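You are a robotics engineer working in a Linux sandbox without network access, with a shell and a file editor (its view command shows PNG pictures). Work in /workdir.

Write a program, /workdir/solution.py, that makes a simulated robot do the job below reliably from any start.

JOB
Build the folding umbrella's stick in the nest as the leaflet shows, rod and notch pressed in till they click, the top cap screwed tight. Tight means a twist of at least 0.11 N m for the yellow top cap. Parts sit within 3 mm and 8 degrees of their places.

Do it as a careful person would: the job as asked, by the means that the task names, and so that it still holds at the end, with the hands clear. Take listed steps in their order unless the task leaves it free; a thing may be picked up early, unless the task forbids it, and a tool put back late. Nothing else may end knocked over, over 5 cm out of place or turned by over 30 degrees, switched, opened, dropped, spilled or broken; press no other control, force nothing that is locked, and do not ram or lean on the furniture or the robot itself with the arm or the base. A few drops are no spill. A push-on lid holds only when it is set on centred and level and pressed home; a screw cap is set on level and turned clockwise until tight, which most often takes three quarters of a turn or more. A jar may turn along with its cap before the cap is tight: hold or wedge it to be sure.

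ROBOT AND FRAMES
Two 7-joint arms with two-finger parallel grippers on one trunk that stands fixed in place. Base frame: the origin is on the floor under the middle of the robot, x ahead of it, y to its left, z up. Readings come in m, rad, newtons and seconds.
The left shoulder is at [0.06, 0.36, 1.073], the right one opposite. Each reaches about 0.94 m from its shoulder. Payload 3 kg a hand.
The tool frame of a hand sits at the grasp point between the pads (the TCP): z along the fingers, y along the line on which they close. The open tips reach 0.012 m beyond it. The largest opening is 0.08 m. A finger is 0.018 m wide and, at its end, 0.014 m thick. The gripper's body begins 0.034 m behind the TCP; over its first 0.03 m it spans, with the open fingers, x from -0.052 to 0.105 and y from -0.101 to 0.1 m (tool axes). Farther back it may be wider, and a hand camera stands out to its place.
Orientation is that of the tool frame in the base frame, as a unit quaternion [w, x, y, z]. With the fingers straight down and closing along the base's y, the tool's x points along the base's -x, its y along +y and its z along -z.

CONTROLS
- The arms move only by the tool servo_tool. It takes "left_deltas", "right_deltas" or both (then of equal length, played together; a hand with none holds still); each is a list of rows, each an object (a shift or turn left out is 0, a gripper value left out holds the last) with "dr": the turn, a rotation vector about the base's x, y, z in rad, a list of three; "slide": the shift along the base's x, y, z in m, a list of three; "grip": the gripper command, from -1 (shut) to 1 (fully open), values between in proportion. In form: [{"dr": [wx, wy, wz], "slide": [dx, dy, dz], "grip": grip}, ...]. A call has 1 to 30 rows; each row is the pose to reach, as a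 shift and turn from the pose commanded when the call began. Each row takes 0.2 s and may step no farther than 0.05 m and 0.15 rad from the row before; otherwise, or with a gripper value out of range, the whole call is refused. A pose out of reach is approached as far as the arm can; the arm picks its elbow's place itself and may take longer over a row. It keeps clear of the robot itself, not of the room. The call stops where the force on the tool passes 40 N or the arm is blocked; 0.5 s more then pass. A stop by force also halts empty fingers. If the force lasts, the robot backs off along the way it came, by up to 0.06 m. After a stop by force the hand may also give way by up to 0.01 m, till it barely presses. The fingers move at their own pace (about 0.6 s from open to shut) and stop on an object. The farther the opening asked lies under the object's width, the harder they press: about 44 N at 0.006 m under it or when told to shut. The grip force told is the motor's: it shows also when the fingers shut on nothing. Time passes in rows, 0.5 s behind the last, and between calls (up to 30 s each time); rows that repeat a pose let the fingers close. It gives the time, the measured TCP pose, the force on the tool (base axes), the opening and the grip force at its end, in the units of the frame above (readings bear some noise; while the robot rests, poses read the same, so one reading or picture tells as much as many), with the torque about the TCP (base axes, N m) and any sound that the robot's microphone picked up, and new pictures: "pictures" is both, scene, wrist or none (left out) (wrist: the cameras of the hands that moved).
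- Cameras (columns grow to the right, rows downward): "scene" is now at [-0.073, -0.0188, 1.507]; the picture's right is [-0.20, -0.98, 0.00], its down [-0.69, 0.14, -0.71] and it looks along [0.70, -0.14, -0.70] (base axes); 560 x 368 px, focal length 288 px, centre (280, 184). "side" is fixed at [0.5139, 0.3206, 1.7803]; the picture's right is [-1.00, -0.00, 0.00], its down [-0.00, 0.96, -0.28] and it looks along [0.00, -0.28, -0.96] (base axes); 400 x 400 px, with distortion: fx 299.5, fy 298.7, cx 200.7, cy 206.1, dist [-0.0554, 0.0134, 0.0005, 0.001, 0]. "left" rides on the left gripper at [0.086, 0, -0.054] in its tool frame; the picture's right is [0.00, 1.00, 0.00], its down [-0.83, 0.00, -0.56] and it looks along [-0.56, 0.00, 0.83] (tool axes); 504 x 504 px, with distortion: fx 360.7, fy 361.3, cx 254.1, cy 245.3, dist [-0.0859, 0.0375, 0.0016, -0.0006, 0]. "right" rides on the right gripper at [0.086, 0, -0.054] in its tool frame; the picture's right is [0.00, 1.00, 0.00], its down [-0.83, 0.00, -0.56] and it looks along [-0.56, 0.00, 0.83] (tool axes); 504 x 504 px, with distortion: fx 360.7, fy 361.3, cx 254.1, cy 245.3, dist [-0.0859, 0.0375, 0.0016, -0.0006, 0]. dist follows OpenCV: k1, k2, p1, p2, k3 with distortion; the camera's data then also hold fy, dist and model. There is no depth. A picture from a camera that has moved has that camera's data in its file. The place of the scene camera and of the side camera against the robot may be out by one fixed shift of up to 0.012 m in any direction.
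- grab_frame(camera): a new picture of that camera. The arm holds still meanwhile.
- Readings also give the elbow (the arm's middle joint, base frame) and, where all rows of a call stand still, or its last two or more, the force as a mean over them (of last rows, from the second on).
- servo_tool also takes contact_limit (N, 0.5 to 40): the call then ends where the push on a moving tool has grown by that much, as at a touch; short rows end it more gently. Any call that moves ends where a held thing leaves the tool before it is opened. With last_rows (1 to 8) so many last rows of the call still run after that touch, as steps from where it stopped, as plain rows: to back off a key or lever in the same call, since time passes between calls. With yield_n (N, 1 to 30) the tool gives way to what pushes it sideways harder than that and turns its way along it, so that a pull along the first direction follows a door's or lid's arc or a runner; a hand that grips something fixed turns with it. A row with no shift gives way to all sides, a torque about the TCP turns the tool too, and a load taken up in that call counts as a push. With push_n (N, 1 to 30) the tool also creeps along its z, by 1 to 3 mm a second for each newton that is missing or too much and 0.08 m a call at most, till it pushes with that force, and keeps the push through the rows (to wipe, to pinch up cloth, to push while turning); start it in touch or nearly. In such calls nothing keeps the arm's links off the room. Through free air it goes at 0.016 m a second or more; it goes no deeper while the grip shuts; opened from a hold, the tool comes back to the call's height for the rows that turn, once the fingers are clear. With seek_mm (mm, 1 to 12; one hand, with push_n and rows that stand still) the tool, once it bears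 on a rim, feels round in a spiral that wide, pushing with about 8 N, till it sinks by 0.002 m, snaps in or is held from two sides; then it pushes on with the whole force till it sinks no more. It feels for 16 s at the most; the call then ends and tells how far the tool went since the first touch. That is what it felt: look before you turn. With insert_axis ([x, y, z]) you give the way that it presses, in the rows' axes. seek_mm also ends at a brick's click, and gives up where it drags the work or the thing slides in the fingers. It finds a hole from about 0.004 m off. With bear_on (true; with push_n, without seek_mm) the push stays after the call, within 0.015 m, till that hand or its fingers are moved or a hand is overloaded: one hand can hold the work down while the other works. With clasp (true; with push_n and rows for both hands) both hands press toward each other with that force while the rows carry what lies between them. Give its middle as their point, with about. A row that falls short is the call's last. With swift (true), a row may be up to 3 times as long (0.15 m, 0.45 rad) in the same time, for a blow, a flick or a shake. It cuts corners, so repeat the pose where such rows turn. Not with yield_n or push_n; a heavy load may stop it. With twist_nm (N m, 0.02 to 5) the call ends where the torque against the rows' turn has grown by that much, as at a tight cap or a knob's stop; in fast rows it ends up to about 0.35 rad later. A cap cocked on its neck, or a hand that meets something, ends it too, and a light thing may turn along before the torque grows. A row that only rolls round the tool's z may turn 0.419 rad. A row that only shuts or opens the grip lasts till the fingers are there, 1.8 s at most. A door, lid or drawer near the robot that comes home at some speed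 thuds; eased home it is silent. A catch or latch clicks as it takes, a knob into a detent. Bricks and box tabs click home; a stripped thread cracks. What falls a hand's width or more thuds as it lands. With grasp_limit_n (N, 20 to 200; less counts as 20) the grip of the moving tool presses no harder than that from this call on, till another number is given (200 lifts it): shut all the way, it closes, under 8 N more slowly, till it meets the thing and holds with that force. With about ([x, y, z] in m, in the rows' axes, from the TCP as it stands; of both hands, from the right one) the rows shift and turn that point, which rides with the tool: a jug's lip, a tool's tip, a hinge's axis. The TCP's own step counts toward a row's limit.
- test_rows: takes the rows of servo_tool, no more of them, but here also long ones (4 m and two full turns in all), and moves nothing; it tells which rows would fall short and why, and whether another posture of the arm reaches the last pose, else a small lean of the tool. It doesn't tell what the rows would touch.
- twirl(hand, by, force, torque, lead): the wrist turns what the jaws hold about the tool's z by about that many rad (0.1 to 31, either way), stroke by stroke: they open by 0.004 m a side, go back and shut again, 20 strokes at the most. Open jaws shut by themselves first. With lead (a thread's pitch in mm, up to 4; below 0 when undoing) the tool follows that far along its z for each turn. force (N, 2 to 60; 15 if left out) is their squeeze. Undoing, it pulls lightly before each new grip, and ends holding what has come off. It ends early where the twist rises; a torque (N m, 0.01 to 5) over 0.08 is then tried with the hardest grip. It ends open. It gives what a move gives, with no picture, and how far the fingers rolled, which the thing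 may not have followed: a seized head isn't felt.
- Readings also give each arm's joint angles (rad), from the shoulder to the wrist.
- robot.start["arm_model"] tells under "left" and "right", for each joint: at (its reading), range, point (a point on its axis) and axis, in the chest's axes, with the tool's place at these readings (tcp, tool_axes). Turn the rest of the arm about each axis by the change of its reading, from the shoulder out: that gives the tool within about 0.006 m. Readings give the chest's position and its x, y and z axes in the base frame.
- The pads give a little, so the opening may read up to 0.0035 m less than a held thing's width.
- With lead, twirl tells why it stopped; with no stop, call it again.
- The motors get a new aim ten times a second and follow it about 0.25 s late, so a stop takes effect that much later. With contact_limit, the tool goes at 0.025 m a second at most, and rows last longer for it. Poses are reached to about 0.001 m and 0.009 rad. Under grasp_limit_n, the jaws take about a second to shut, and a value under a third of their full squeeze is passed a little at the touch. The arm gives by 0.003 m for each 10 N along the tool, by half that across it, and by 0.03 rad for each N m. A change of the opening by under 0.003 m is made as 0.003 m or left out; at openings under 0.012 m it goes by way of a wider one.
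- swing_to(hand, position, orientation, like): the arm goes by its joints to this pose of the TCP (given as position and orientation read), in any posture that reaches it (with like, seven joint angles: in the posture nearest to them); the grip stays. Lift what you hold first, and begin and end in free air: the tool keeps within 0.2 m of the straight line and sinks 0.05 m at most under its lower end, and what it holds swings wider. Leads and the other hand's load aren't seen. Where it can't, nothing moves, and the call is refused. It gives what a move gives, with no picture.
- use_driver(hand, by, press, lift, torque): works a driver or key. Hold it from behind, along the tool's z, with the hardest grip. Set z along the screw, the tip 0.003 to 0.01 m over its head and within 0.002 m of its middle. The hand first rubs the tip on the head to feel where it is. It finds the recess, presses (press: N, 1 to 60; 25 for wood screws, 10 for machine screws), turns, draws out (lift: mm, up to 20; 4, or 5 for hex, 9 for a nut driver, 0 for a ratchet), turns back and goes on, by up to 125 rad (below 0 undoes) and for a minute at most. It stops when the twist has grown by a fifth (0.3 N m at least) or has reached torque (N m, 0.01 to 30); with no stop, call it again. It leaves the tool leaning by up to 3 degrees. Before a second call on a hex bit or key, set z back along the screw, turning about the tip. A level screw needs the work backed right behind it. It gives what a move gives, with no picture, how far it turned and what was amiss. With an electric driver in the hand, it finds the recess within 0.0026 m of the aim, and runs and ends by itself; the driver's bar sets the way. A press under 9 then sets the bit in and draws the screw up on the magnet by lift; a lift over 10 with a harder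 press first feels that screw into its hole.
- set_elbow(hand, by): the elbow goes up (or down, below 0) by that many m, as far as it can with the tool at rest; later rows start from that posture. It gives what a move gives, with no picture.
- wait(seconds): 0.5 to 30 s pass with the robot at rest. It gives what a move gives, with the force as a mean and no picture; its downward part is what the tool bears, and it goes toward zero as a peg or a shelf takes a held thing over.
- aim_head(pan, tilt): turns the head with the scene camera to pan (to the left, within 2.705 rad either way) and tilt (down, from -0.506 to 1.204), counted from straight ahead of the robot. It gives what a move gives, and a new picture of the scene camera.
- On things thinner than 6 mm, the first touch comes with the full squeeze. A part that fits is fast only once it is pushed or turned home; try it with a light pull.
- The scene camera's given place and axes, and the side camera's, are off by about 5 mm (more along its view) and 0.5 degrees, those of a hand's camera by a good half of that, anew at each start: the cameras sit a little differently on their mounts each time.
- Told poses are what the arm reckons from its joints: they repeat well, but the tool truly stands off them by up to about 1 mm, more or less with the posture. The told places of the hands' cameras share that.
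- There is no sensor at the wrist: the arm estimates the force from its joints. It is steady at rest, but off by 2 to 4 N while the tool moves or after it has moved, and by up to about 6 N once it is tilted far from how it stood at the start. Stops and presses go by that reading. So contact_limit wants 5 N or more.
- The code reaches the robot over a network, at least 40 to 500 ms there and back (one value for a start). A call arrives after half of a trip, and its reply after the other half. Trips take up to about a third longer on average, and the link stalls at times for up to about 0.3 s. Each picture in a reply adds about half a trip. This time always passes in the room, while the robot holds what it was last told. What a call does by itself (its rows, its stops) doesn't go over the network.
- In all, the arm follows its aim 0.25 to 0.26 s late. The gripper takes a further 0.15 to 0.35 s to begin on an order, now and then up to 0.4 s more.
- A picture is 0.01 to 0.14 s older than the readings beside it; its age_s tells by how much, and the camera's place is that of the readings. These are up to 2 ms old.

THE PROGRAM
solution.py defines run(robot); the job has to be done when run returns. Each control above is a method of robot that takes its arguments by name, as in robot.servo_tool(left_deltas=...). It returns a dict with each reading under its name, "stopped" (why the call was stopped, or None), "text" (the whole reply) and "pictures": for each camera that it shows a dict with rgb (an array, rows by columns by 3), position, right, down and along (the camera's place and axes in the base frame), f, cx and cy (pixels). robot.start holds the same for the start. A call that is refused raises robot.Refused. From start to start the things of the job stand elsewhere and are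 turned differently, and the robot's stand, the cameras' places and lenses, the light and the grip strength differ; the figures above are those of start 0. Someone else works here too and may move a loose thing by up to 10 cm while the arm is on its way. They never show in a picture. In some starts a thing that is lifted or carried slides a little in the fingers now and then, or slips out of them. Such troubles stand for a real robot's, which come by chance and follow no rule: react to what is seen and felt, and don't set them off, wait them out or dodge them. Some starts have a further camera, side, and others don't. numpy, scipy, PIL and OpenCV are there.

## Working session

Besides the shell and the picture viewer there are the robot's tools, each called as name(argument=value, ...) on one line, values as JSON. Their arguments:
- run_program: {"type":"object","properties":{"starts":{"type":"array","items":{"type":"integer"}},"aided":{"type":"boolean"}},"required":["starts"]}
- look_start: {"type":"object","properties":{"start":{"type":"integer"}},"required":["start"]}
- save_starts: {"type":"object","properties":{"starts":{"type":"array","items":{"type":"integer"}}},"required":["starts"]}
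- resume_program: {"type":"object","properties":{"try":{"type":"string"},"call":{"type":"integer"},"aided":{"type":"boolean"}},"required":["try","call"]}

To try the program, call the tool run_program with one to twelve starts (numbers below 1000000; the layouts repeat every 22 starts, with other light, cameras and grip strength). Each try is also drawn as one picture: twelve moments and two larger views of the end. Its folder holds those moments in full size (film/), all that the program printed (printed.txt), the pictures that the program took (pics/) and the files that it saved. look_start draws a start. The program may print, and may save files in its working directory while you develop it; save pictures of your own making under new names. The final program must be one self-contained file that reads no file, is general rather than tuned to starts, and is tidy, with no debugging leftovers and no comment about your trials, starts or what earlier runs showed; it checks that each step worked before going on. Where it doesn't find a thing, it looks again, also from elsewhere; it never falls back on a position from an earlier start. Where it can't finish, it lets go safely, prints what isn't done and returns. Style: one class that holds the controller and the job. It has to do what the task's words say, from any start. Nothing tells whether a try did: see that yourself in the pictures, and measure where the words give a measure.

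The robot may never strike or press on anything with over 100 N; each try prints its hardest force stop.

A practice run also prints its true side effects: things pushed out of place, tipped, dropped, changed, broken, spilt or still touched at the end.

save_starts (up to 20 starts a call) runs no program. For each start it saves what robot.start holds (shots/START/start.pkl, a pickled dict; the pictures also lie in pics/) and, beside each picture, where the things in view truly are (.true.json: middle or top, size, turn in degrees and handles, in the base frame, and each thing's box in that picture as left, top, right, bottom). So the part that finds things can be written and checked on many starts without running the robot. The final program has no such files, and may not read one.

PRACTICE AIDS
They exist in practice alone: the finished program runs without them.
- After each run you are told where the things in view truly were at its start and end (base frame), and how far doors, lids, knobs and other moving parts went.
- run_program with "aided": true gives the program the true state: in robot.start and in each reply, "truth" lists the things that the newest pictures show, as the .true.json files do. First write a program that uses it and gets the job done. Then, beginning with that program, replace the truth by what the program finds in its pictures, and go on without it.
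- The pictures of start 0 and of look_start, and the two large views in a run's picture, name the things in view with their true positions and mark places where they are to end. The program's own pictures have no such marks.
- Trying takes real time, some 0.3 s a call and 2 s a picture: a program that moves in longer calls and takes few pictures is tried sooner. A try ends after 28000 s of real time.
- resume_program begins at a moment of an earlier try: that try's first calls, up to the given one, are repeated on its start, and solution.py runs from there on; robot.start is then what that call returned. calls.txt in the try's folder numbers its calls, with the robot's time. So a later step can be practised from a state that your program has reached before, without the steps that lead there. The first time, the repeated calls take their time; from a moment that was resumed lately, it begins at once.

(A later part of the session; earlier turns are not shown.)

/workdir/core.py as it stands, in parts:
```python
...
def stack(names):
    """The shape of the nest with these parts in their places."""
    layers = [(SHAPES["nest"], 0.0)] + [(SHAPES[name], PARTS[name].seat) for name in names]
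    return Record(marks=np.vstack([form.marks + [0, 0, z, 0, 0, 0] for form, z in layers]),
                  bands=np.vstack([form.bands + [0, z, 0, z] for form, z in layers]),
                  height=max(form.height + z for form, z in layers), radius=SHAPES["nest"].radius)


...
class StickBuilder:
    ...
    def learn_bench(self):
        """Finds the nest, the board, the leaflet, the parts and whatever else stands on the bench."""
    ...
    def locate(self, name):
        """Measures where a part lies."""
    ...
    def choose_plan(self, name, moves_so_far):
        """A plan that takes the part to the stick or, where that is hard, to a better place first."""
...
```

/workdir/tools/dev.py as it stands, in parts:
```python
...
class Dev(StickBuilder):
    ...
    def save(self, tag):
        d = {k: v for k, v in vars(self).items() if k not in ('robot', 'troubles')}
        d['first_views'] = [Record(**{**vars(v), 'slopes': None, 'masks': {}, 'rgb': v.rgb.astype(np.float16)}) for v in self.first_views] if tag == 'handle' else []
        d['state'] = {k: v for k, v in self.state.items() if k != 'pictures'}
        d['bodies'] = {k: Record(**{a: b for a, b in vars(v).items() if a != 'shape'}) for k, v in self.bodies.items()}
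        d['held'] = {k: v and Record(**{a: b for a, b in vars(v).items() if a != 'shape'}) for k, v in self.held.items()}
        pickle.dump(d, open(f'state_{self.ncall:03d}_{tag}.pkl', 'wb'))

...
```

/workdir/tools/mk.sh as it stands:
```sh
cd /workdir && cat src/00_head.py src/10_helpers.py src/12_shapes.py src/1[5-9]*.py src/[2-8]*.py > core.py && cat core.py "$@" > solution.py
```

run_program(starts=[69,72,81,67,70,80,85,61,62,63,64,65])

```text
start 69: the program ran to its end; ended at 1079 s after 447 calls; force stops 0; side effects: none; picture: runs/062_start69/film.png
truly, at the start (base frame, m): yellow handle middle [0.563, -0.039, 0.743], turned 91.0 degrees; silver tube middle [0.679, -0.177, 0.784], turned -90.0 degrees; black tube middle [0.679, -0.237, 0.787], turned -90.0 degrees; blue runner middle [0.653, -0.377, 0.738], turned -52.0 degrees; white rosette middle [0.601, -0.237, 0.744], turned -90.0 degrees; thin inner rod middle [0.679, -0.117, 0.792], turned -90.0 degrees; grey notch middle [0.638, -0.049, 0.732], turned 93.0 degrees; yellow top cap middle [0.687, -0.071, 0.734], turned -147.0 degrees; stick leaflet middle [0.634, 0.351, 0.853], turned -88.0 degrees; handle nest middle [0.67, 0.03, 0.736], turned -90.0 degrees; stretcher middle [0.778, 0.189, 0.721], turned to 0.0 degrees (shut 0.0, open 165.0); stretcher middle [0.796, 0.185, 0.721], turned to 0.0 degrees (shut 0.0, open 165.0); stretcher middle [0.812, 0.181, 0.721], turned to 0.0 degrees (shut 0.0, open 165.0); stretcher middle [0.83, 0.189, 0.721], turned to 0.0 degrees (shut 0.0, open 165.0); stretcher middle [0.846, 0.185, 0.721], turned to 0.0 degrees (shut 0.0, open 165.0); umbrella rib middle [0.775, 0.334, 0.721], turned -90.0 degrees
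truly, at the end (base frame, m): yellow handle middle [0.67, 0.03, 0.761], turned 83.0 degrees; silver tube middle [0.67, 0.029, 0.836], turned -82.0 degrees; black tube middle [0.67, 0.029, 0.846], turned -82.0 degrees; blue runner middle [0.67, 0.03, 0.816], turned -30.0 degrees; white rosette middle [0.669, 0.029, 0.911], turned -126.0 degrees; thin inner rod middle [0.67, 0.03, 0.822], turned -75.0 degrees; grey notch middle [0.669, 0.029, 0.906], turned -71.0 degrees; yellow top cap middle [0.669, 0.03, 0.921], turned 114.0 degrees; stick leaflet middle [0.634, 0.351, 0.853], turned -88.0 degrees
truly, parts that move: stretcher turns from 0 (shut) to 165 (open) degrees: 0 at the start, 0 to 0 on the way, 0 at the end; stretcher turns from 0 (shut) to 165 (open) degrees: 0 at the start, 0 to 0 on the way, 0 at the end; stretcher turns from 0 (shut) to 165 (open) degrees: 0 at the start, 0 to 0 on the way, 0 at the end; stretcher turns from 0 (shut) to 165 (open) degrees: 0 at the start, 0 to 0 on the way, 0 at the end; stretcher turns from 0 (shut) to 165 (open) degrees: 0 at the start, 0 to 0 on the way, 0 at the end; handle of the blue end nippers turns from 0 (shut) to 15 (open) degrees: 15 at the start, 15 to 15 on the way, 15 at the end; spare end of the long tie wire turns from -130 (shut) to 130 (open) degrees: 0 at the start, 0 to 0 on the way, 0 at the end; spare end of the long tie wire turns from -130 (shut) to 130 (open) degrees: 0 at the start, 0 to 0 on the way, 0 at the end
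Trying again: the runner is no longer in the right hand.
The stick is built and its cap is tight.

start 72: the program ran to its end; ended at 840 s after 403 calls; force stops 0; side effects: none; picture: runs/062_start72/film.png
truly, at the start (base frame, m): yellow handle middle [0.572, -0.307, 0.743], turned 18.0 degrees; silver tube middle [0.73, -0.17, 0.784], turned -90.0 degrees; black tube middle [0.73, -0.23, 0.787], turned -90.0 degrees; blue runner middle [0.661, -0.151, 0.75], turned 54.0 degrees; white rosette middle [0.652, -0.23, 0.744], turned -90.0 degrees; thin inner rod middle [0.73, -0.11, 0.792], turned -90.0 degrees; grey notch middle [0.651, -0.023, 0.735], turned 124.0 degrees; yellow top cap middle [0.793, -0.175, 0.728], turned 42.0 degrees; handle nest middle [0.72, 0.03, 0.736], turned -90.0 degrees; stick parts board middle [0.69, -0.2, 0.737], turned -90.0 degrees; stick leaflet middle [0.675, 0.367, 0.853], turned -90.0 degrees; stretcher middle [0.828, 0.189, 0.721], turned to 0.0 degrees (shut 0.0, open 165.0); handle of the blue end nippers middle [0.854, -0.243, 0.725], turned to 15.0 degrees (shut 0.0, open 15.0); stretcher middle [0.846, 0.185, 0.721], turned to 0.0 degrees (shut 0.0, open 165.0); blue end nippers middle [0.872, -0.25, 0.725], turned -118.0 degrees; stretcher middle [0.862, 0.181, 0.721], turned to 0.0 degrees (shut 0.0, open 165.0)
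truly, at the end (base frame, m): yellow handle middle [0.72, 0.029, 0.761], turned 41.0 degrees; silver tube middle [0.72, 0.029, 0.836], turned -71.0 degrees; black tube middle [0.72, 0.029, 0.846], turned -71.0 degrees; blue runner middle [0.72, 0.029, 0.815], turned 73.0 degrees; white rosette middle [0.72, 0.029, 0.911], turned -146.0 degrees; thin inner rod middle [0.72, 0.029, 0.822], turned -75.0 degrees; grey notch middle [0.72, 0.029, 0.906], turned 11.0 degrees; yellow top cap middle [0.72, 0.029, 0.921], turned 73.0 degrees; stick leaflet middle [0.675, 0.367, 0.853], turned -90.0 degrees
truly, parts that move: stretcher turns from 0 (shut) to 165 (open) degrees: 0 at the start, 0 to 0 on the way, 0 at the end; handle of the blue end nippers turns from 0 (shut) to 15 (open) degrees: 15 at the start, 15 to 15 on the way, 15 at the end; stretcher turns from 0 (shut) to 165 (open) degrees: 0 at the start, 0 to 0 on the way, 0 at the end; stretcher turns from 0 (shut) to 165 (open) degrees: 0 at the start, 0 to 0 on the way, 0 at the end; stretcher turns from 0 (shut) to 165 (open) degrees: 0 at the start, 0 to 0 on the way, 0 at the end; spare end of the long tie wire turns from -130 (shut) to 130 (open) degrees: 0 at the start, 0 to 0 on the way, 0 at the end; spare end of the long tie wire turns from -130 (shut) to 130 (open) degrees: 0 at the start, 0 to 0 on the way, 0 at the end; spare end of the long tie wire turns from -130 (shut) to 130 (open) degrees: 0 at the start, 0 to 0 on the way, 0 at the end
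The stick is built and its cap is tight.

start 81: the program ran to its end; ended at 904 s after 441 calls; force stops 0; side effects: none; picture: runs/062_start81/film.png
truly, at the start (base frame, m): yellow handle middle [0.626, -0.292, 0.755], turned -13.0 degrees; silver tube middle [0.692, -0.155, 0.784], turned -91.0 degrees; black tube middle [0.691, -0.215, 0.787], turned -91.0 degrees; blue runner middle [0.698, -0.38, 0.738], turned 68.0 degrees; white rosette middle [0.613, -0.214, 0.744], turned -91.0 degrees; thin inner rod middle [0.693, -0.095, 0.792], turned -91.0 degrees; grey notch middle [0.743, -0.145, 0.736], turned 7.0 degrees; yellow top cap middle [0.691, -0.036, 0.731], turned -153.0 degrees; handle nest middle [0.67, 0.03, 0.736], turned -90.0 degrees; stick leaflet middle [0.652, 0.366, 0.853], turned -91.0 degrees; stretcher middle [0.778, 0.189, 0.721], turned to 0.0 degrees (shut 0.0, open 165.0); stretcher middle [0.796, 0.185, 0.721], turned to 0.0 degrees (shut 0.0, open 165.0); stick parts board middle [0.652, -0.184, 0.737], turned -91.0 degrees; stretcher middle [0.812, 0.181, 0.721], turned to 0.0 degrees (shut 0.0, open 165.0); stretcher middle [0.83, 0.189, 0.721], turned to 0.0 degrees (shut 0.0, open 165.0); stretcher middle [0.846, 0.185, 0.721], turned to 0.0 degrees (shut 0.0, open 165.0)
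truly, at the end (base frame, m): yellow handle middle [0.67, 0.03, 0.761], turned 5.0 degrees; black tube middle [0.669, 0.03, 0.846], turned -83.0 degrees; blue runner middle [0.669, 0.03, 0.816], turned 108.0 degrees; white rosette middle [0.669, 0.03, 0.911], turned -160.0 degrees; grey notch middle [0.669, 0.03, 0.906], turned 79.0 degrees; yellow top cap middle [0.669, 0.03, 0.921], turned 94.0 degrees; stick leaflet middle [0.652, 0.366, 0.853], turned -91.0 degrees
truly, parts that move: stretcher turns from 0 (shut) to 165 (open) degrees: 0 at the start, 0 to 0 on the way, 0 at the end; stretcher turns from 0 (shut) to 165 (open) degrees: 0 at the start, 0 to 0 on the way, 0 at the end; stretcher turns from 0 (shut) to 165 (open) degrees: 0 at the start, 0 to 0 on the way, 0 at the end; stretcher turns from 0 (shut) to 165 (open) degrees: 0 at the start, 0 to 0 on the way, 0 at the end; stretcher turns from 0 (shut) to 165 (open) degrees: 0 at the start, 0 to 0 on the way, 0 at the end; stretcher turns from 0 (shut) to 165 (open) degrees: 0 at the start, 0 to 0 on the way, 0 at the end; handle of the blue end nippers turns from 0 (shut) to 15 (open) degrees: 15 at the start, 15 to 15 on the way, 15 at the end; spare end of the long tie wire turns from -130 (shut) to 130 (open) degrees: 0 at the start, 0 to 0 on the way, 0 at the end
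Trying again: the runner is no longer where it was.
The stick is built and its cap is tight.

start 67: the program ran to its end; ended at 1243 s after 480 calls; force stops 0; side effects: none; picture: runs/062_start67/film.png
truly, at the start (base frame, m): yellow handle middle [0.748, -0.179, 0.743], turned -107.0 degrees; silver tube middle [0.78, 0.03, 0.784], turned -90.0 degrees; black tube middle [0.78, -0.03, 0.787], turned -90.0 degrees; blue runner middle [0.848, -0.112, 0.733], turned -89.0 degrees; white rosette middle [0.702, -0.03, 0.744], turned -90.0 degrees; thin inner rod middle [0.78, 0.09, 0.792], turned -90.0 degrees; grey notch middle [0.64, 0.113, 0.735], turned 45.0 degrees; yellow top cap middle [0.853, -0.019, 0.728], turned 153.0 degrees; stick parts board middle [0.74, 0.0, 0.737], turned -90.0 degrees; stick leaflet middle [0.745, 0.527, 0.853], turned -89.0 degrees; handle nest middle [0.77, 0.23, 0.736], turned -90.0 degrees; handle of the blue end nippers middle [0.904, -0.043, 0.725], turned to 15.0 degrees (shut 0.0, open 15.0); blue end nippers middle [0.922, -0.05, 0.725], turned -118.0 degrees
truly, at the end (base frame, m): yellow handle middle [0.771, 0.23, 0.761], turned -72.0 degrees; silver tube middle [0.771, 0.231, 0.836], turned -9.0 degrees; black tube middle [0.771, 0.231, 0.846], turned -9.0 degrees; blue runner middle [0.771, 0.231, 0.816], turned -32.0 degrees; white rosette middle [0.77, 0.231, 0.911], turned -39.0 degrees; thin inner rod middle [0.771, 0.23, 0.822], turned -47.0 degrees; grey notch middle [0.771, 0.231, 0.906], turned 83.0 degrees; yellow top cap middle [0.771, 0.231, 0.921], turned -53.0 degrees; stick leaflet middle [0.745, 0.527, 0.853], turned -89.0 degrees
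truly, parts that move: handle of the blue end nippers turns from 0 (shut) to 15 (open) degrees: 15 at the start, 15 to 15 on the way, 15 at the end; stretcher turns from 0 (shut) to 165 (open) degrees: 0 at the start, 0 to 0 on the way, 0 at the end; stretcher turns from 0 (shut) to 165 (open) degrees: 0 at the start, 0 to 0 on the way, 0 at the end; stretcher turns from 0 (shut) to 165 (open) degrees: 0 at the start, 0 to 0 on the way, 0 at the end; stretcher turns from 0 (shut) to 165 (open) degrees: 0 at the start, 0 to 0 on the way, 0 at the end; spare end of the long tie wire turns from -130 (shut) to 130 (open) degrees: 0 at the start, 0 to 0 on the way, 0 at the end; stretcher turns from 0 (shut) to 165 (open) degrees: 0 at the start, 0 to 0 on the way, 0 at the end; spare end of the long tie wire turns from -130 (shut) to 130 (open) degrees: 0 at the start, 0 to 0 on the way, 0 at the end
Trying again: the cap is no longer where it was.
The stick is built and its cap is tight.

start 70: the program ran to its end; ended at 629 s after 119 calls; force stops 0; side effects: none; picture: runs/062_start70/film.png
truly, at the start (base frame, m): yellow handle middle [0.794, -0.01, 0.743], turned -28.0 degrees; silver tube middle [0.723, -0.011, 0.784], turned -89.0 degrees; black tube middle [0.724, -0.071, 0.787], turned -89.0 degrees; blue runner middle [0.663, -0.185, 0.733], turned 91.0 degrees; white rosette middle [0.646, -0.072, 0.744], turned -89.0 degrees; thin inner rod middle [0.722, 0.049, 0.792], turned -89.0 degrees; grey notch middle [0.641, 0.118, 0.732], turned 109.0 degrees; yellow top cap middle [0.567, -0.045, 0.728], turned -26.0 degrees; stick leaflet middle [0.681, 0.5, 0.853], turned -88.0 degrees; handle nest middle [0.72, 0.18, 0.736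], turned -90.0 degrees; stretcher middle [0.828, 0.339, 0.721], turned to 0.0 degrees (shut 0.0, open 165.0); stretcher middle [0.846, 0.335, 0.721], turned to 0.0 degrees (shut 0.0, open 165.0); stick parts board middle [0.683, -0.041, 0.737], turned -89.0 degrees; stretcher middle [0.862, 0.331, 0.721], turned to 0.0 degrees (shut 0.0, open 165.0); stretcher middle [0.88, 0.339, 0.721], turned to 0.0 degrees (shut 0.0, open 165.0); umbrella rib middle [0.825, 0.483, 0.721], turned -90.0 degrees
truly, at the end (base frame, m): yellow handle middle [0.794, -0.01, 0.743], turned -28.0 degrees; silver tube middle [0.723, -0.011, 0.784], turned -89.0 degrees; black tube middle [0.724, -0.071, 0.787], turned -89.0 degrees; blue runner middle [0.663, -0.185, 0.733], turned 91.0 degrees; white rosette middle [0.646, -0.072, 0.744], turned -89.0 degrees; thin inner rod middle [0.722, 0.049, 0.792], turned -89.0 degrees; grey notch middle [0.641, 0.118, 0.732], turned 109.0 degrees; yellow top cap middle [0.567, -0.045, 0.728], turned -26.0 degrees; stick leaflet middle [0.681, 0.5, 0.853], turned -88.0 degrees
truly, parts that move: stretcher turns from 0 (shut) to 165 (open) degrees: 0 at the start, 0 to 0 on the way, 0 at the end; stretcher turns from 0 (shut) to 165 (open) degrees: 0 at the start, 0 to 0 on the way, 0 at the end; stretcher turns from 0 (shut) to 165 (open) degrees: 0 at the start, 0 to 0 on the way, 0 at the end; stretcher turns from 0 (shut) to 165 (open) degrees: 0 at the start, 0 to 0 on the way, 0 at the end; handle of the blue end nippers turns from 0 (shut) to 15 (open) degrees: 15 at the start, 15 to 15 on the way, 15 at the end; stretcher turns from 0 (shut) to 165 (open) degrees: 0 at the start, 0 to 0 on the way, 0 at the end; spare end of the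 long tie wire turns from -130 (shut) to 130 (open) degrees: 0 at the start, 0 to 0 on the way, 0 at the end; spare end of the long tie wire turns from -130 (shut) to 130 (open) degrees: 0 at the start, 0 to 0 on the way, 0 at the end
Trying again: no hand can get at the handle.
Trying again: no hand can get at the handle.
Trying again: no hand can get at the handle.
Trying again: no hand can get at the handle.
Trying again: no hand can get at the handle.
Trying again: no hand can get at the handle.
Trying again: no hand can get at the handle.
Trying again: no hand can get at the handle.
Trying again: no hand can get at the handle.
Trying again: no hand can get at the handle.
Trying again: no hand can get at the handle.
Trying again: no hand can get at the handle.
Trying again: no hand can get at the handle.
Trying again: no hand can get at the handle.
Giving up: the handle could not be put on. Not done: handle, rod, silver tube, black tube, runner, notch, rosette, cap.

start 80: the program ran to its end; ended at 813 s after 375 calls; force stops 0; side effects: none; picture: runs/062_start80/film.png
truly, at the start (base frame, m): yellow handle middle [0.582, -0.189, 0.743], turned 35.0 degrees; silver tube middle [0.754, -0.185, 0.784], turned -89.0 degrees; black tube middle [0.755, -0.245, 0.787], turned -89.0 degrees; blue runner middle [0.801, -0.166, 0.738], turned 110.0 degrees; white rosette middle [0.677, -0.246, 0.744], turned -89.0 degrees; thin inner rod middle [0.754, -0.125, 0.792], turned -89.0 degrees; grey notch middle [0.728, -0.078, 0.736], turned 175.0 degrees; yellow top cap middle [0.659, -0.351, 0.734], turned -28.0 degrees; handle nest middle [0.72, 0.03, 0.736], turned -90.0 degrees; stick parts board middle [0.715, -0.216, 0.737],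 turned -89.0 degrees; stick leaflet middle [0.689, 0.328, 0.853], turned -85.0 degrees; stretcher middle [0.828, 0.189, 0.721], turned to 0.0 degrees (shut 0.0, open 165.0)
truly, at the end (base frame, m): yellow handle middle [0.72, 0.029, 0.761], turned 46.0 degrees; silver tube middle [0.721, 0.029, 0.836], turned -74.0 degrees; black tube middle [0.72, 0.029, 0.846], turned -74.0 degrees; blue runner middle [0.721, 0.029, 0.816], turned 92.0 degrees; white rosette middle [0.72, 0.029, 0.911], turned -119.0 degrees; grey notch middle [0.72, 0.029, 0.906], turned 163.0 degrees; yellow top cap middle [0.72, 0.029, 0.921], turned 102.0 degrees; stick leaflet middle [0.689, 0.328, 0.853], turned -85.0 degrees
truly, parts that move: stretcher turns from 0 (shut) to 165 (open) degrees: 0 at the start, 0 to 0 on the way, 0 at the end; stretcher turns from 0 (shut) to 165 (open) degrees: 0 at the start, 0 to 0 on the way, 0 at the end; stretcher turns from 0 (shut) to 165 (open) degrees: 0 at the start, 0 to 0 on the way, 0 at the end; stretcher turns from 0 (shut) to 165 (open) degrees: 0 at the start, 0 to 0 on the way, 0 at the end; stretcher turns from 0 (shut) to 165 (open) degrees: 0 at the start, 0 to 0 on the way, 0 at the end; handle of the blue end nippers turns from 0 (shut) to 15 (open) degrees: 15 at the start, 15 to 15 on the way, 15 at the end; spare end of the long tie wire turns from -130 (shut) to 130 (open) degrees: 0 at the start, 0 to 0 on the way, 0 at the end; spare end of the long tie wire turns from -130 (shut) to 130 (open) degrees: 0 at the start, 0 to 0 on the way, 0 at the end
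The stick is built and its cap is tight.

start 85: the program ran to its end; ended at 876 s after 404 calls; force stops 0; side effects: none; picture: runs/062_start85/film.png
truly, at the start (base frame, m): yellow handle middle [0.601, -0.375, 0.736], turned 174.0 degrees; silver tube middle [0.682, -0.168, 0.784], turned -89.0 degrees; black tube middle [0.682, -0.228, 0.787], turned -89.0 degrees; blue runner middle [0.738, -0.271, 0.733], turned 178.0 degrees; white rosette middle [0.604, -0.229, 0.744], turned -89.0 degrees; thin inner rod middle [0.681, -0.108, 0.792], turned -89.0 degrees; grey notch middle [0.728, -0.1, 0.736], turned 69.0 degrees; yellow top cap middle [0.525, -0.125, 0.728], turned 84.0 degrees; handle nest middle [0.67, 0.03, 0.736], turned -90.0 degrees; stick leaflet middle [0.63, 0.349, 0.853], turned -86.0 degrees; stretcher middle [0.778, 0.189, 0.721], turned to 0.0 degrees (shut 0.0, open 165.0); stretcher middle [0.796, 0.185, 0.721], turned to 0.0 degrees (shut 0.0, open 165.0); stretcher middle [0.812, 0.181, 0.721], turned to 0.0 degrees (shut 0.0, open 165.0); stretcher middle [0.83, 0.189, 0.721], turned to 0.0 degrees (shut 0.0, open 165.0); stretcher middle [0.846, 0.185, 0.721], turned to 0.0 degrees (shut 0.0, open 165.0); stretcher middle [0.864, 0.181, 0.721], turned to 0.0 degrees (shut 0.0, open 165.0)
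truly, at the end (base frame, m): yellow handle middle [0.67, 0.03, 0.761], turned -103.0 degrees; silver tube middle [0.67, 0.03, 0.836], turned -74.0 degrees; black tube middle [0.671, 0.03, 0.846], turned -74.0 degrees; blue runner middle [0.671, 0.03, 0.816], turned -77.0 degrees; white rosette middle [0.67, 0.03, 0.911], turned -118.0 degrees; thin inner rod middle [0.67, 0.03, 0.822], turned -73.0 degrees; grey notch middle [0.671, 0.03, 0.906], turned -59.0 degrees; yellow top cap middle [0.671, 0.03, 0.921], turned 70.0 degrees; stick leaflet middle [0.63, 0.349, 0.853], turned -86.0 degrees
truly, parts that move: stretcher turns from 0 (shut) to 165 (open) degrees: 0 at the start, 0 to 0 on the way, 0 at the end; stretcher turns from 0 (shut) to 165 (open) degrees: 0 at the start, 0 to 0 on the way, 0 at the end; stretcher turns from 0 (shut) to 165 (open) degrees: 0 at the start, 0 to 0 on the way, 0 at the end; stretcher turns from 0 (shut) to 165 (open) degrees: 0 at the start, 0 to 0 on the way, 0 at the end; stretcher turns from 0 (shut) to 165 (open) degrees: 0 at the start, 0 to 0 on the way, 0 at the end; stretcher turns from 0 (shut) to 165 (open) degrees: 0 at the start, 0 to 0 on the way, 0 at the end; handle of the blue end nippers turns from 0 (shut) to 15 (open) degrees: 15 at the start, 15 to 15 on the way, 15 at the end; stretcher turns from 0 (shut) to 165 (open) degrees: 0 at the start, 0 to 0 on the way, 0 at the end
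The stick is built and its cap is tight.

start 61: the program ran to its end; ended at 868 s after 399 calls; force stops 0; side effects: none; picture: runs/062_start61/film.png
truly, at the start (base frame, m): yellow handle middle [0.661, 0.166, 0.743], turned 90.0 degrees; silver tube middle [0.78, 0.03, 0.784], turned -90.0 degrees; black tube middle [0.78, -0.03, 0.787], turned -90.0 degrees; blue runner middle [0.846, -0.113, 0.738], turned 59.0 degrees; white rosette middle [0.702, -0.03, 0.744], turned -90.0 degrees; thin inner rod middle [0.78, 0.09, 0.792], turned -90.0 degrees; grey notch middle [0.636, -0.108, 0.735], turned -165.0 degrees; yellow top cap middle [0.768, -0.173, 0.728], turned -161.0 degrees; stick parts board middle [0.74, 0.0, 0.737], turned -90.0 degrees
truly, at the end (base frame, m): yellow handle middle [0.771, 0.23, 0.761], turned 128.0 degrees; silver tube middle [0.771, 0.23, 0.836], turned -87.0 degrees; black tube middle [0.771, 0.23, 0.846], turned -51.0 degrees; blue runner middle [0.771, 0.23, 0.815], turned 129.0 degrees; white rosette middle [0.771, 0.23, 0.911], turned -76.0 degrees; grey notch middle [0.771, 0.23, 0.906], turned -149.0 degrees; yellow top cap middle [0.771, 0.23, 0.921], turned 147.0 degrees; stick leaflet middle [0.735, 0.563, 0.853], turned -93.0 degrees
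truly, parts that move: stretcher turns from 0 (shut) to 165 (open) degrees: 0 at the start, 0 to 0 on the way, 0 at the end; stretcher turns from 0 (shut) to 165 (open) degrees: 0 at the start, 0 to 0 on the way, 0 at the end; stretcher turns from 0 (shut) to 165 (open) degrees: 0 at the start, 0 to 0 on the way, 0 at the end; stretcher turns from 0 (shut) to 165 (open) degrees: 0 at the start, 0 to 0 on the way, 0 at the end; handle of the blue end nippers turns from 0 (shut) to 15 (open) degrees: 15 at the start, 15 to 15 on the way, 15 at the end; spare end of the long tie wire turns from -130 (shut) to 130 (open) degrees: 0 at the start, 0 to 0 on the way, 0 at the end; spare end of the long tie wire turns from -130 (shut) to 130 (open) degrees: 0 at the start, 0 to 0 on the way, 0 at the end; spare end of the long tie wire turns from -130 (shut) to 130 (open) degrees: 0 at the start, 0 to 0 on the way, 0 at the end
The stick is built and its cap is tight.

start 62: the program ran to its end; ended at 846 s after 389 calls; force stops 0; side effects: none; picture: runs/062_start62/film.png
truly, at the start (base frame, m): yellow handle middle [0.641, -0.161, 0.743], turned 12.0 degrees; silver tube middle [0.805, -0.123, 0.784], turned -97.0 degrees; black tube middle [0.798, -0.182, 0.787], turned -97.0 degrees; blue runner middle [0.709, -0.318, 0.738], turned 158.0 degrees; white rosette middle [0.72, -0.172, 0.744], turned -97.0 degrees; thin inner rod middle [0.813, -0.063, 0.792], turned -97.0 degrees; grey notch middle [0.619, -0.254, 0.735], turned 176.0 degrees; yellow top cap middle [0.832, -0.28, 0.728], turned 49.0 degrees; handle nest middle [0.77, 0.08, 0.736], turned -90.0 degrees; stick leaflet middle [0.721, 0.379, 0.853], turned -89.0 degrees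; stick parts board middle [0.762, -0.147, 0.737], turned -97.0 degrees; stretcher middle [0.878, 0.239, 0.721], turned to 0.0 degrees (shut 0.0, open 165.0); stretcher middle [0.896, 0.235, 0.721], turned to 0.0 degrees (shut 0.0, open 165.0); stretcher middle [0.912, 0.231, 0.721], turned to 0.0 degrees (shut 0.0, open 165.0); single notch middle [0.955, 0.07, 0.726], turned -90.0 degrees; stretcher middle [0.93, 0.239, 0.721], turned to 0.0 degrees (shut 0.0, open 165.0)
truly, at the end (base frame, m): yellow handle middle [0.77, 0.08, 0.761], turned 107.0 degrees; silver tube middle [0.77, 0.08, 0.836], turned -53.0 degrees; black tube middle [0.77, 0.08, 0.846], turned -89.0 degrees; blue runner middle [0.77, 0.08, 0.815], turned -161.0 degrees; white rosette middle [0.769, 0.08, 0.911], turned -98.0 degrees; thin inner rod middle [0.77, 0.08, 0.822], turned -82.0 degrees; grey notch middle [0.77, 0.08, 0.906], turned 178.0 degrees; yellow top cap middle [0.77, 0.08, 0.921], turned 62.0 degrees; stick leaflet middle [0.721, 0.379, 0.853], turned -89.0 degrees
truly, parts that move: stretcher turns from 0 (shut) to 165 (open) degrees: 0 at the start, 0 to 0 on the way, 0 at the end; stretcher turns from 0 (shut) to 165 (open) degrees: 0 at the start, 0 to 0 on the way, 0 at the end; stretcher turns from 0 (shut) to 165 (open) degrees: 0 at the start, 0 to 0 on the way, 0 at the end; stretcher turns from 0 (shut) to 165 (open) degrees: 0 at the start, 0 to 0 on the way, 0 at the end; handle of the blue end nippers turns from 0 (shut) to 15 (open) degrees: 15 at the start, 15 to 15 on the way, 15 at the end; spare end of the long tie wire turns from -130 (shut) to 130 (open) degrees: 0 at the start, 0 to 0 on the way, 0 at the end; spare end of the long tie wire turns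 from -130 (shut) to 130 (open) degrees: 0 at the start, 0 to 0 on the way, 0 at the end; spare end of the long tie wire turns from -130 (shut) to 130 (open) degrees: 0 at the start, 0 to 0 on the way, 0 at the end
The stick is built and its cap is tight.

start 63: the program ran to its end; ended at 977 s after 396 calls; force stops 0; side effects: none; picture: runs/062_start63/film.png
truly, at the start (base frame, m): yellow handle middle [0.601, -0.375, 0.736], turned 174.0 degrees; silver tube middle [0.682, -0.168, 0.784], turned -89.0 degrees; black tube middle [0.682, -0.228, 0.787], turned -89.0 degrees; blue runner middle [0.738, -0.271, 0.733], turned 178.0 degrees; white rosette middle [0.604, -0.229, 0.744], turned -89.0 degrees; thin inner rod middle [0.681, -0.108, 0.792], turned -89.0 degrees; grey notch middle [0.728, -0.1, 0.736], turned 69.0 degrees; yellow top cap middle [0.525, -0.125, 0.728], turned 84.0 degrees; handle nest middle [0.67, 0.03, 0.736], turned -90.0 degrees; stick parts board middle [0.642, -0.199, 0.737], turned -89.0 degrees; stick leaflet middle [0.63, 0.348, 0.853], turned -86.0 degrees; handle of the blue end nippers middle [0.804, -0.243, 0.725], turned to 15.0 degrees (shut 0.0, open 15.0); stretcher middle [0.778, 0.189, 0.721], turned to 0.0 degrees (shut 0.0, open 165.0); blue end nippers middle [0.822, -0.25, 0.725], turned -118.0 degrees
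truly, at the end (base frame, m): yellow handle middle [0.67, 0.029, 0.761], turned -93.0 degrees; silver tube middle [0.67, 0.029, 0.836], turned -83.0 degrees; black tube middle [0.669, 0.029, 0.846], turned -83.0 degrees; blue runner middle [0.669, 0.029, 0.816], turned -87.0 degrees; white rosette middle [0.67, 0.029, 0.911], turned -128.0 degrees; thin inner rod middle [0.67, 0.029, 0.822], turned -76.0 degrees; grey notch middle [0.669, 0.029, 0.906], turned -66.0 degrees; yellow top cap middle [0.669, 0.03, 0.921], turned 95.0 degrees; stick leaflet middle [0.63, 0.348, 0.853], turned -86.0 degrees
truly, parts that move: handle of the blue end nippers turns from 0 (shut) to 15 (open) degrees: 15 at the start, 15 to 15 on the way, 15 at the end; stretcher turns from 0 (shut) to 165 (open) degrees: 0 at the start, 0 to 0 on the way, 0 at the end; stretcher turns from 0 (shut) to 165 (open) degrees: 0 at the start, 0 to 0 on the way, 0 at the end; stretcher turns from 0 (shut) to 165 (open) degrees: 0 at the start, 0 to 0 on the way, 0 at the end; stretcher turns from 0 (shut) to 165 (open) degrees: 0 at the start, 0 to 0 on the way, 0 at the end; stretcher turns from 0 (shut) to 165 (open) degrees: 0 at the start, 0 to 0 on the way, 0 at the end; spare end of the long tie wire turns from -130 (shut) to 130 (open) degrees: 0 at the start, 0 to 0 on the way, 0 at the end; spare end of the long tie wire turns from -130 (shut) to 130 (open) degrees: 0 at the start, 0 to 0 on the way, 0 at the end
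The stick is built and its cap is tight.

start 64: the program ran to its end; ended at 910 s after 434 calls; force stops 0; side effects: none; picture: runs/062_start64/film.png
truly, at the start (base frame, m): yellow handle middle [0.652, -0.32, 0.736], turned 2.0 degrees; silver tube middle [0.68, -0.12, 0.784], turned -90.0 degrees; black tube middle [0.68, -0.18, 0.787], turned -90.0 degrees; blue runner middle [0.74, -0.034, 0.738], turned -124.0 degrees; white rosette middle [0.602, -0.18, 0.744], turned -90.0 degrees; thin inner rod middle [0.68, -0.06, 0.792], turned -90.0 degrees; grey notch middle [0.529, -0.05, 0.735], turned 113.0 degrees; yellow top cap middle [0.729, -0.108, 0.728], turned -169.0 degrees; handle nest middle [0.67, 0.08, 0.736], turned -90.0 degrees; stretcher middle [0.778, 0.239, 0.721], turned to 0.0 degrees (shut 0.0, open 165.0); stretcher middle [0.796, 0.235, 0.721], turned to 0.0 degrees (shut 0.0, open 165.0); stretcher middle [0.812, 0.231, 0.721], turned to 0.0 degrees (shut 0.0, open 165.0); stick parts board middle [0.64, -0.15, 0.737], turned -90.0 degrees; stretcher middle [0.83, 0.239, 0.721], turned to 0.0 degrees (shut 0.0, open 165.0); single notch middle [0.855, 0.07, 0.726], turned -90.0 degrees; stick leaflet middle [0.619, 0.41, 0.853], turned -92.0 degrees
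truly, at the end (base frame, m): yellow handle middle [0.67, 0.08, 0.761], turned 141.0 degrees; silver tube middle [0.67, 0.079, 0.836], turned -89.0 degrees; black tube middle [0.67, 0.079, 0.846], turned -89.0 degrees; blue runner middle [0.67, 0.079, 0.815], turned -53.0 degrees; white rosette middle [0.67, 0.079, 0.911], turned -135.0 degrees; grey notch middle [0.67, 0.079, 0.906], turned 93.0 degrees; yellow top cap middle [0.67, 0.079, 0.921], turned -126.0 degrees; stick leaflet middle [0.619, 0.41, 0.853], turned -92.0 degrees
truly, parts that move: stretcher turns from 0 (shut) to 165 (open) degrees: 0 at the start, 0 to 0 on the way, 0 at the end; stretcher turns from 0 (shut) to 165 (open) degrees: 0 at the start, 0 to 0 on the way, 0 at the end; stretcher turns from 0 (shut) to 165 (open) degrees: 0 at the start, 0 to 0 on the way, 0 at the end; stretcher turns from 0 (shut) to 165 (open) degrees: 0 at the start, 0 to 0 on the way, 0 at the end; handle of the blue end nippers turns from 0 (shut) to 15 (open) degrees: 15 at the start, 15 to 15 on the way, 15 at the end; stretcher turns from 0 (shut) to 165 (open) degrees: 0 at the start, 0 to 0 on the way, 0 at the end; stretcher turns from 0 (shut) to 165 (open) degrees: 0 at the start, 0 to 0 on the way, 0 at the end; desk fan vanes turns from 0 (shut) to 180 (open) degrees: 0 at the start, 0 to 0 on the way, 0 at the end
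The stick is built and its cap is tight.

start 65: the program ran to its end; ended at 1271 s after 569 calls; force stops 0; side effects: none; picture: runs/062_start65/film.png
truly, at the start (base frame, m): yellow handle middle [0.779, 0.086, 0.743], turned -77.0 degrees; silver tube middle [0.73, -0.02, 0.784], turned -90.0 degrees; black tube middle [0.73, -0.08, 0.787], turned -90.0 degrees; blue runner middle [0.593, -0.186, 0.738], turned -91.0 degrees; white rosette middle [0.652, -0.08, 0.744], turned -90.0 degrees; thin inner rod middle [0.73, 0.04, 0.792], turned -90.0 degrees; grey notch middle [0.593, 0.059, 0.735], turned 39.0 degrees; yellow top cap middle [0.785, -0.124, 0.728], turned -19.0 degrees; handle nest middle [0.72, 0.18, 0.736], turned -90.0 degrees; stick leaflet middle [0.689, 0.478, 0.853], turned -96.0 degrees; stick parts board middle [0.69, -0.05, 0.737], turned -90.0 degrees; stretcher middle [0.828, 0.339, 0.721], turned to 0.0 degrees (shut 0.0, open 165.0); stretcher middle [0.846, 0.335, 0.721], turned to 0.0 degrees (shut 0.0, open 165.0); stretcher middle [0.862, 0.331, 0.721], turned to 0.0 degrees (shut 0.0, open 165.0); handle of the blue end nippers middle [0.854, -0.093, 0.725], turned to 15.0 degrees (shut 0.0, open 15.0); blue end nippers middle [0.872, -0.1, 0.725], turned -118.0 degrees
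truly, at the end (base frame, m): yellow handle middle [0.72, 0.18, 0.761], turned 92.0 degrees; silver tube middle [0.72, 0.18, 0.836], turned 13.0 degrees; black tube middle [0.72, 0.18, 0.846], turned -23.0 degrees; blue runner middle [0.72, 0.18, 0.816], turned -7.0 degrees; white rosette middle [0.719, 0.179, 0.911], turned -110.0 degrees; thin inner rod middle [0.72, 0.18, 0.822], turned -15.0 degrees; grey notch middle [0.719, 0.18, 0.906], turned 3.0 degrees; yellow top cap middle [0.719, 0.18, 0.921], turned -24.0 degrees; stick leaflet middle [0.689, 0.478, 0.853], turned -96.0 degrees
truly, parts that move: stretcher turns from 0 (shut) to 165 (open) degrees: 0 at the start, 0 to 0 on the way, 0 at the end; stretcher turns from 0 (shut) to 165 (open) degrees: 0 at the start, 0 to 0 on the way, 0 at the end; stretcher turns from 0 (shut) to 165 (open) degrees: 0 at the start, 0 to 0 on the way, 0 at the end; handle of the blue end nippers turns from 0 (shut) to 15 (open) degrees: 15 at the start, 15 to 15 on the way, 15 at the end; stretcher turns from 0 (shut) to 165 (open) degrees: 0 at the start, 0 to 0 on the way, 0 at the end; stretcher turns from 0 (shut) to 165 (open) degrees: 0 at the start, 0 to 0 on the way, 0 at the end; spare end of the long tie wire turns from -130 (shut) to 130 (open) degrees: 0 at the start, 0 to 0 on the way, 0 at the end; spare end of the long tie wire turns from -130 (shut) to 130 (open) degrees: 0 at the start, 0 to 0 on the way, 0 at the end
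Trying again: the left arm was stopped: stopped (left hand): the held thing left the tool; the commanded pose is now the measured one.
Trying again: the handle is no longer in the right hand.
Trying again: the handle is no longer where it was.
The stick is built and its cap is tight.
```

View /workdir/runs/062_start70/film.png

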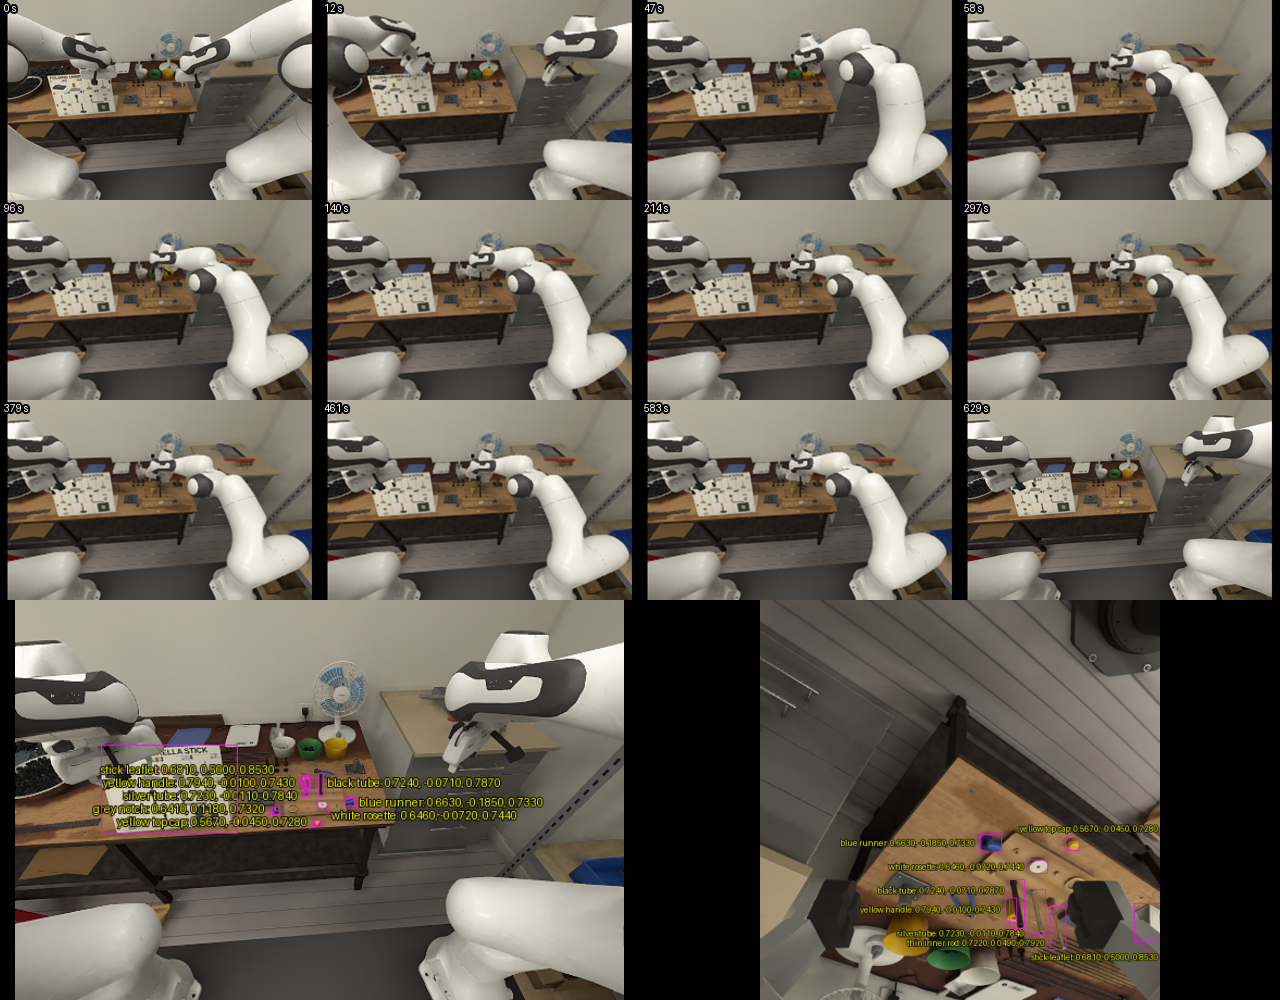

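```bash
cd /workdir; grep -h -m3 -E 'inspect handle|plan ' runs/026_start4/log.txt runs/05[0-9]_start48/log.txt runs/*_start26/log.txt 2>/dev/null | cut -c1-200; cat > tools/first_test.py <<'E'

def run(robot):
    b = Dev(robot)
    for t in robot.start.get('truth') or []: b.T[t['name']] = t
    b.learn_bench(); b.save('handle'); b.stack.append('test')
    b.locate('handle'); b.save('located')
    try: b.choose_plan('handle', 0)
    except RuntimeError as e: print(e)
E
sh tools/mk.sh tools/dev.py tools/first_test.py
```

```text
 27    57      inspect handle [794.14  -9.82 720.45] tilt 0.2 s 0.68 lead 0.21 err [0.08 0.24 0.45] true tilt 0
 27    57    plan right STAGE cost 5.70 (5.24,0.20) lean 5 foot [-2.61  0.   33.39] to [587.69 168.   754.88] tilt 0 160s
 49   128      inspect handle [588.47 167.24 720.45] tilt 0.2 s 0.69 lead 0.19 err [-0.45  0.2   0.45] true tilt 0
```

run_program(starts=[70], aided=true)

```text
start 70: the program ran to its end; ended at 57 s after 27 calls; force stops 0; side effects: none; picture: runs/063_start70/film.png
truly, at the start (base frame, m): yellow handle middle [0.794, -0.01, 0.743], turned -28.0 degrees; silver tube middle [0.723, -0.011, 0.784], turned -89.0 degrees; black tube middle [0.724, -0.071, 0.787], turned -89.0 degrees; blue runner middle [0.663, -0.185, 0.733], turned 91.0 degrees; white rosette middle [0.646, -0.072, 0.744], turned -89.0 degrees; thin inner rod middle [0.722, 0.049, 0.792], turned -89.0 degrees; grey notch middle [0.641, 0.118, 0.732], turned 109.0 degrees; yellow top cap middle [0.567, -0.045, 0.728], turned -26.0 degrees; stick leaflet middle [0.681, 0.5, 0.853], turned -88.0 degrees; handle nest middle [0.72, 0.18, 0.736], turned -90.0 degrees; stretcher middle [0.828, 0.339, 0.721],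 turned to 0.0 degrees (shut 0.0, open 165.0); stretcher middle [0.846, 0.335, 0.721], turned to 0.0 degrees (shut 0.0, open 165.0); stick parts board middle [0.683, -0.041, 0.737], turned -89.0 degrees; stretcher middle [0.862, 0.331, 0.721], turned to 0.0 degrees (shut 0.0, open 165.0); stretcher middle [0.88, 0.339, 0.721], turned to 0.0 degrees (shut 0.0, open 165.0); umbrella rib middle [0.825, 0.483, 0.721], turned -90.0 degrees
truly, at the end (base frame, m): yellow handle middle [0.794, -0.01, 0.743], turned -28.0 degrees; silver tube middle [0.723, -0.011, 0.784], turned -89.0 degrees; black tube middle [0.724, -0.071, 0.787], turned -89.0 degrees; blue runner middle [0.663, -0.185, 0.733], turned 91.0 degrees; white rosette middle [0.646, -0.072, 0.744], turned -89.0 degrees; thin inner rod middle [0.722, 0.049, 0.792], turned -89.0 degrees; grey notch middle [0.641, 0.118, 0.732], turned 109.0 degrees; yellow top cap middle [0.567, -0.045, 0.728], turned -26.0 degrees; spare end of the long tie wire middle [0.827, 0.004, 0.72], turned to 0.0 degrees (shut -130.0, open 130.0); spare end of the long tie wire middle [0.847, 0.004, 0.72], turned to 0.0 degrees (shut -130.0, open 130.0); spare end of the long tie wire middle [0.827, 0.021, 0.72], turned to 0.0 degrees (shut -130.0, open 130.0); spare end of the long tie wire middle [0.847, 0.021, 0.72], turned to 0.0 degrees (shut -130.0, open 130.0); spare end of the long tie wire middle [0.827, 0.039, 0.72], turned -89.0 degrees; spare end of the long tie wire middle [0.867, 0.004, 0.72], turned to 0.0 degrees (shut -130.0, open 130.0); handle of the blue end nippers middle [0.854, -0.093, 0.725], turned to 15.0 degrees (shut 0.0, open 15.0); spare end of the long tie wire middle [0.847, 0.039, 0.72], turned -89.0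 degrees
truly, parts that move: stretcher turns from 0 (shut) to 165 (open) degrees: 0 at the start, 0 to 0 on the way, 0 at the end; stretcher turns from 0 (shut) to 165 (open) degrees: 0 at the start, 0 to 0 on the way, 0 at the end; stretcher turns from 0 (shut) to 165 (open) degrees: 0 at the start, 0 to 0 on the way, 0 at the end; stretcher turns from 0 (shut) to 165 (open) degrees: 0 at the start, 0 to 0 on the way, 0 at the end; handle of the blue end nippers turns from 0 (shut) to 15 (open) degrees: 15 at the start, 15 to 15 on the way, 15 at the end; stretcher turns from 0 (shut) to 165 (open) degrees: 0 at the start, 0 to 0 on the way, 0 at the end; spare end of the long tie wire turns from -130 (shut) to 130 (open) degrees: 0 at the start, 0 to 0 on the way, 0 at the end; spare end of the long tie wire turns from -130 (shut) to 130 (open) degrees: 0 at the start, 0 to 0 on the way, 0 at the end
no hand can get at the handle
```

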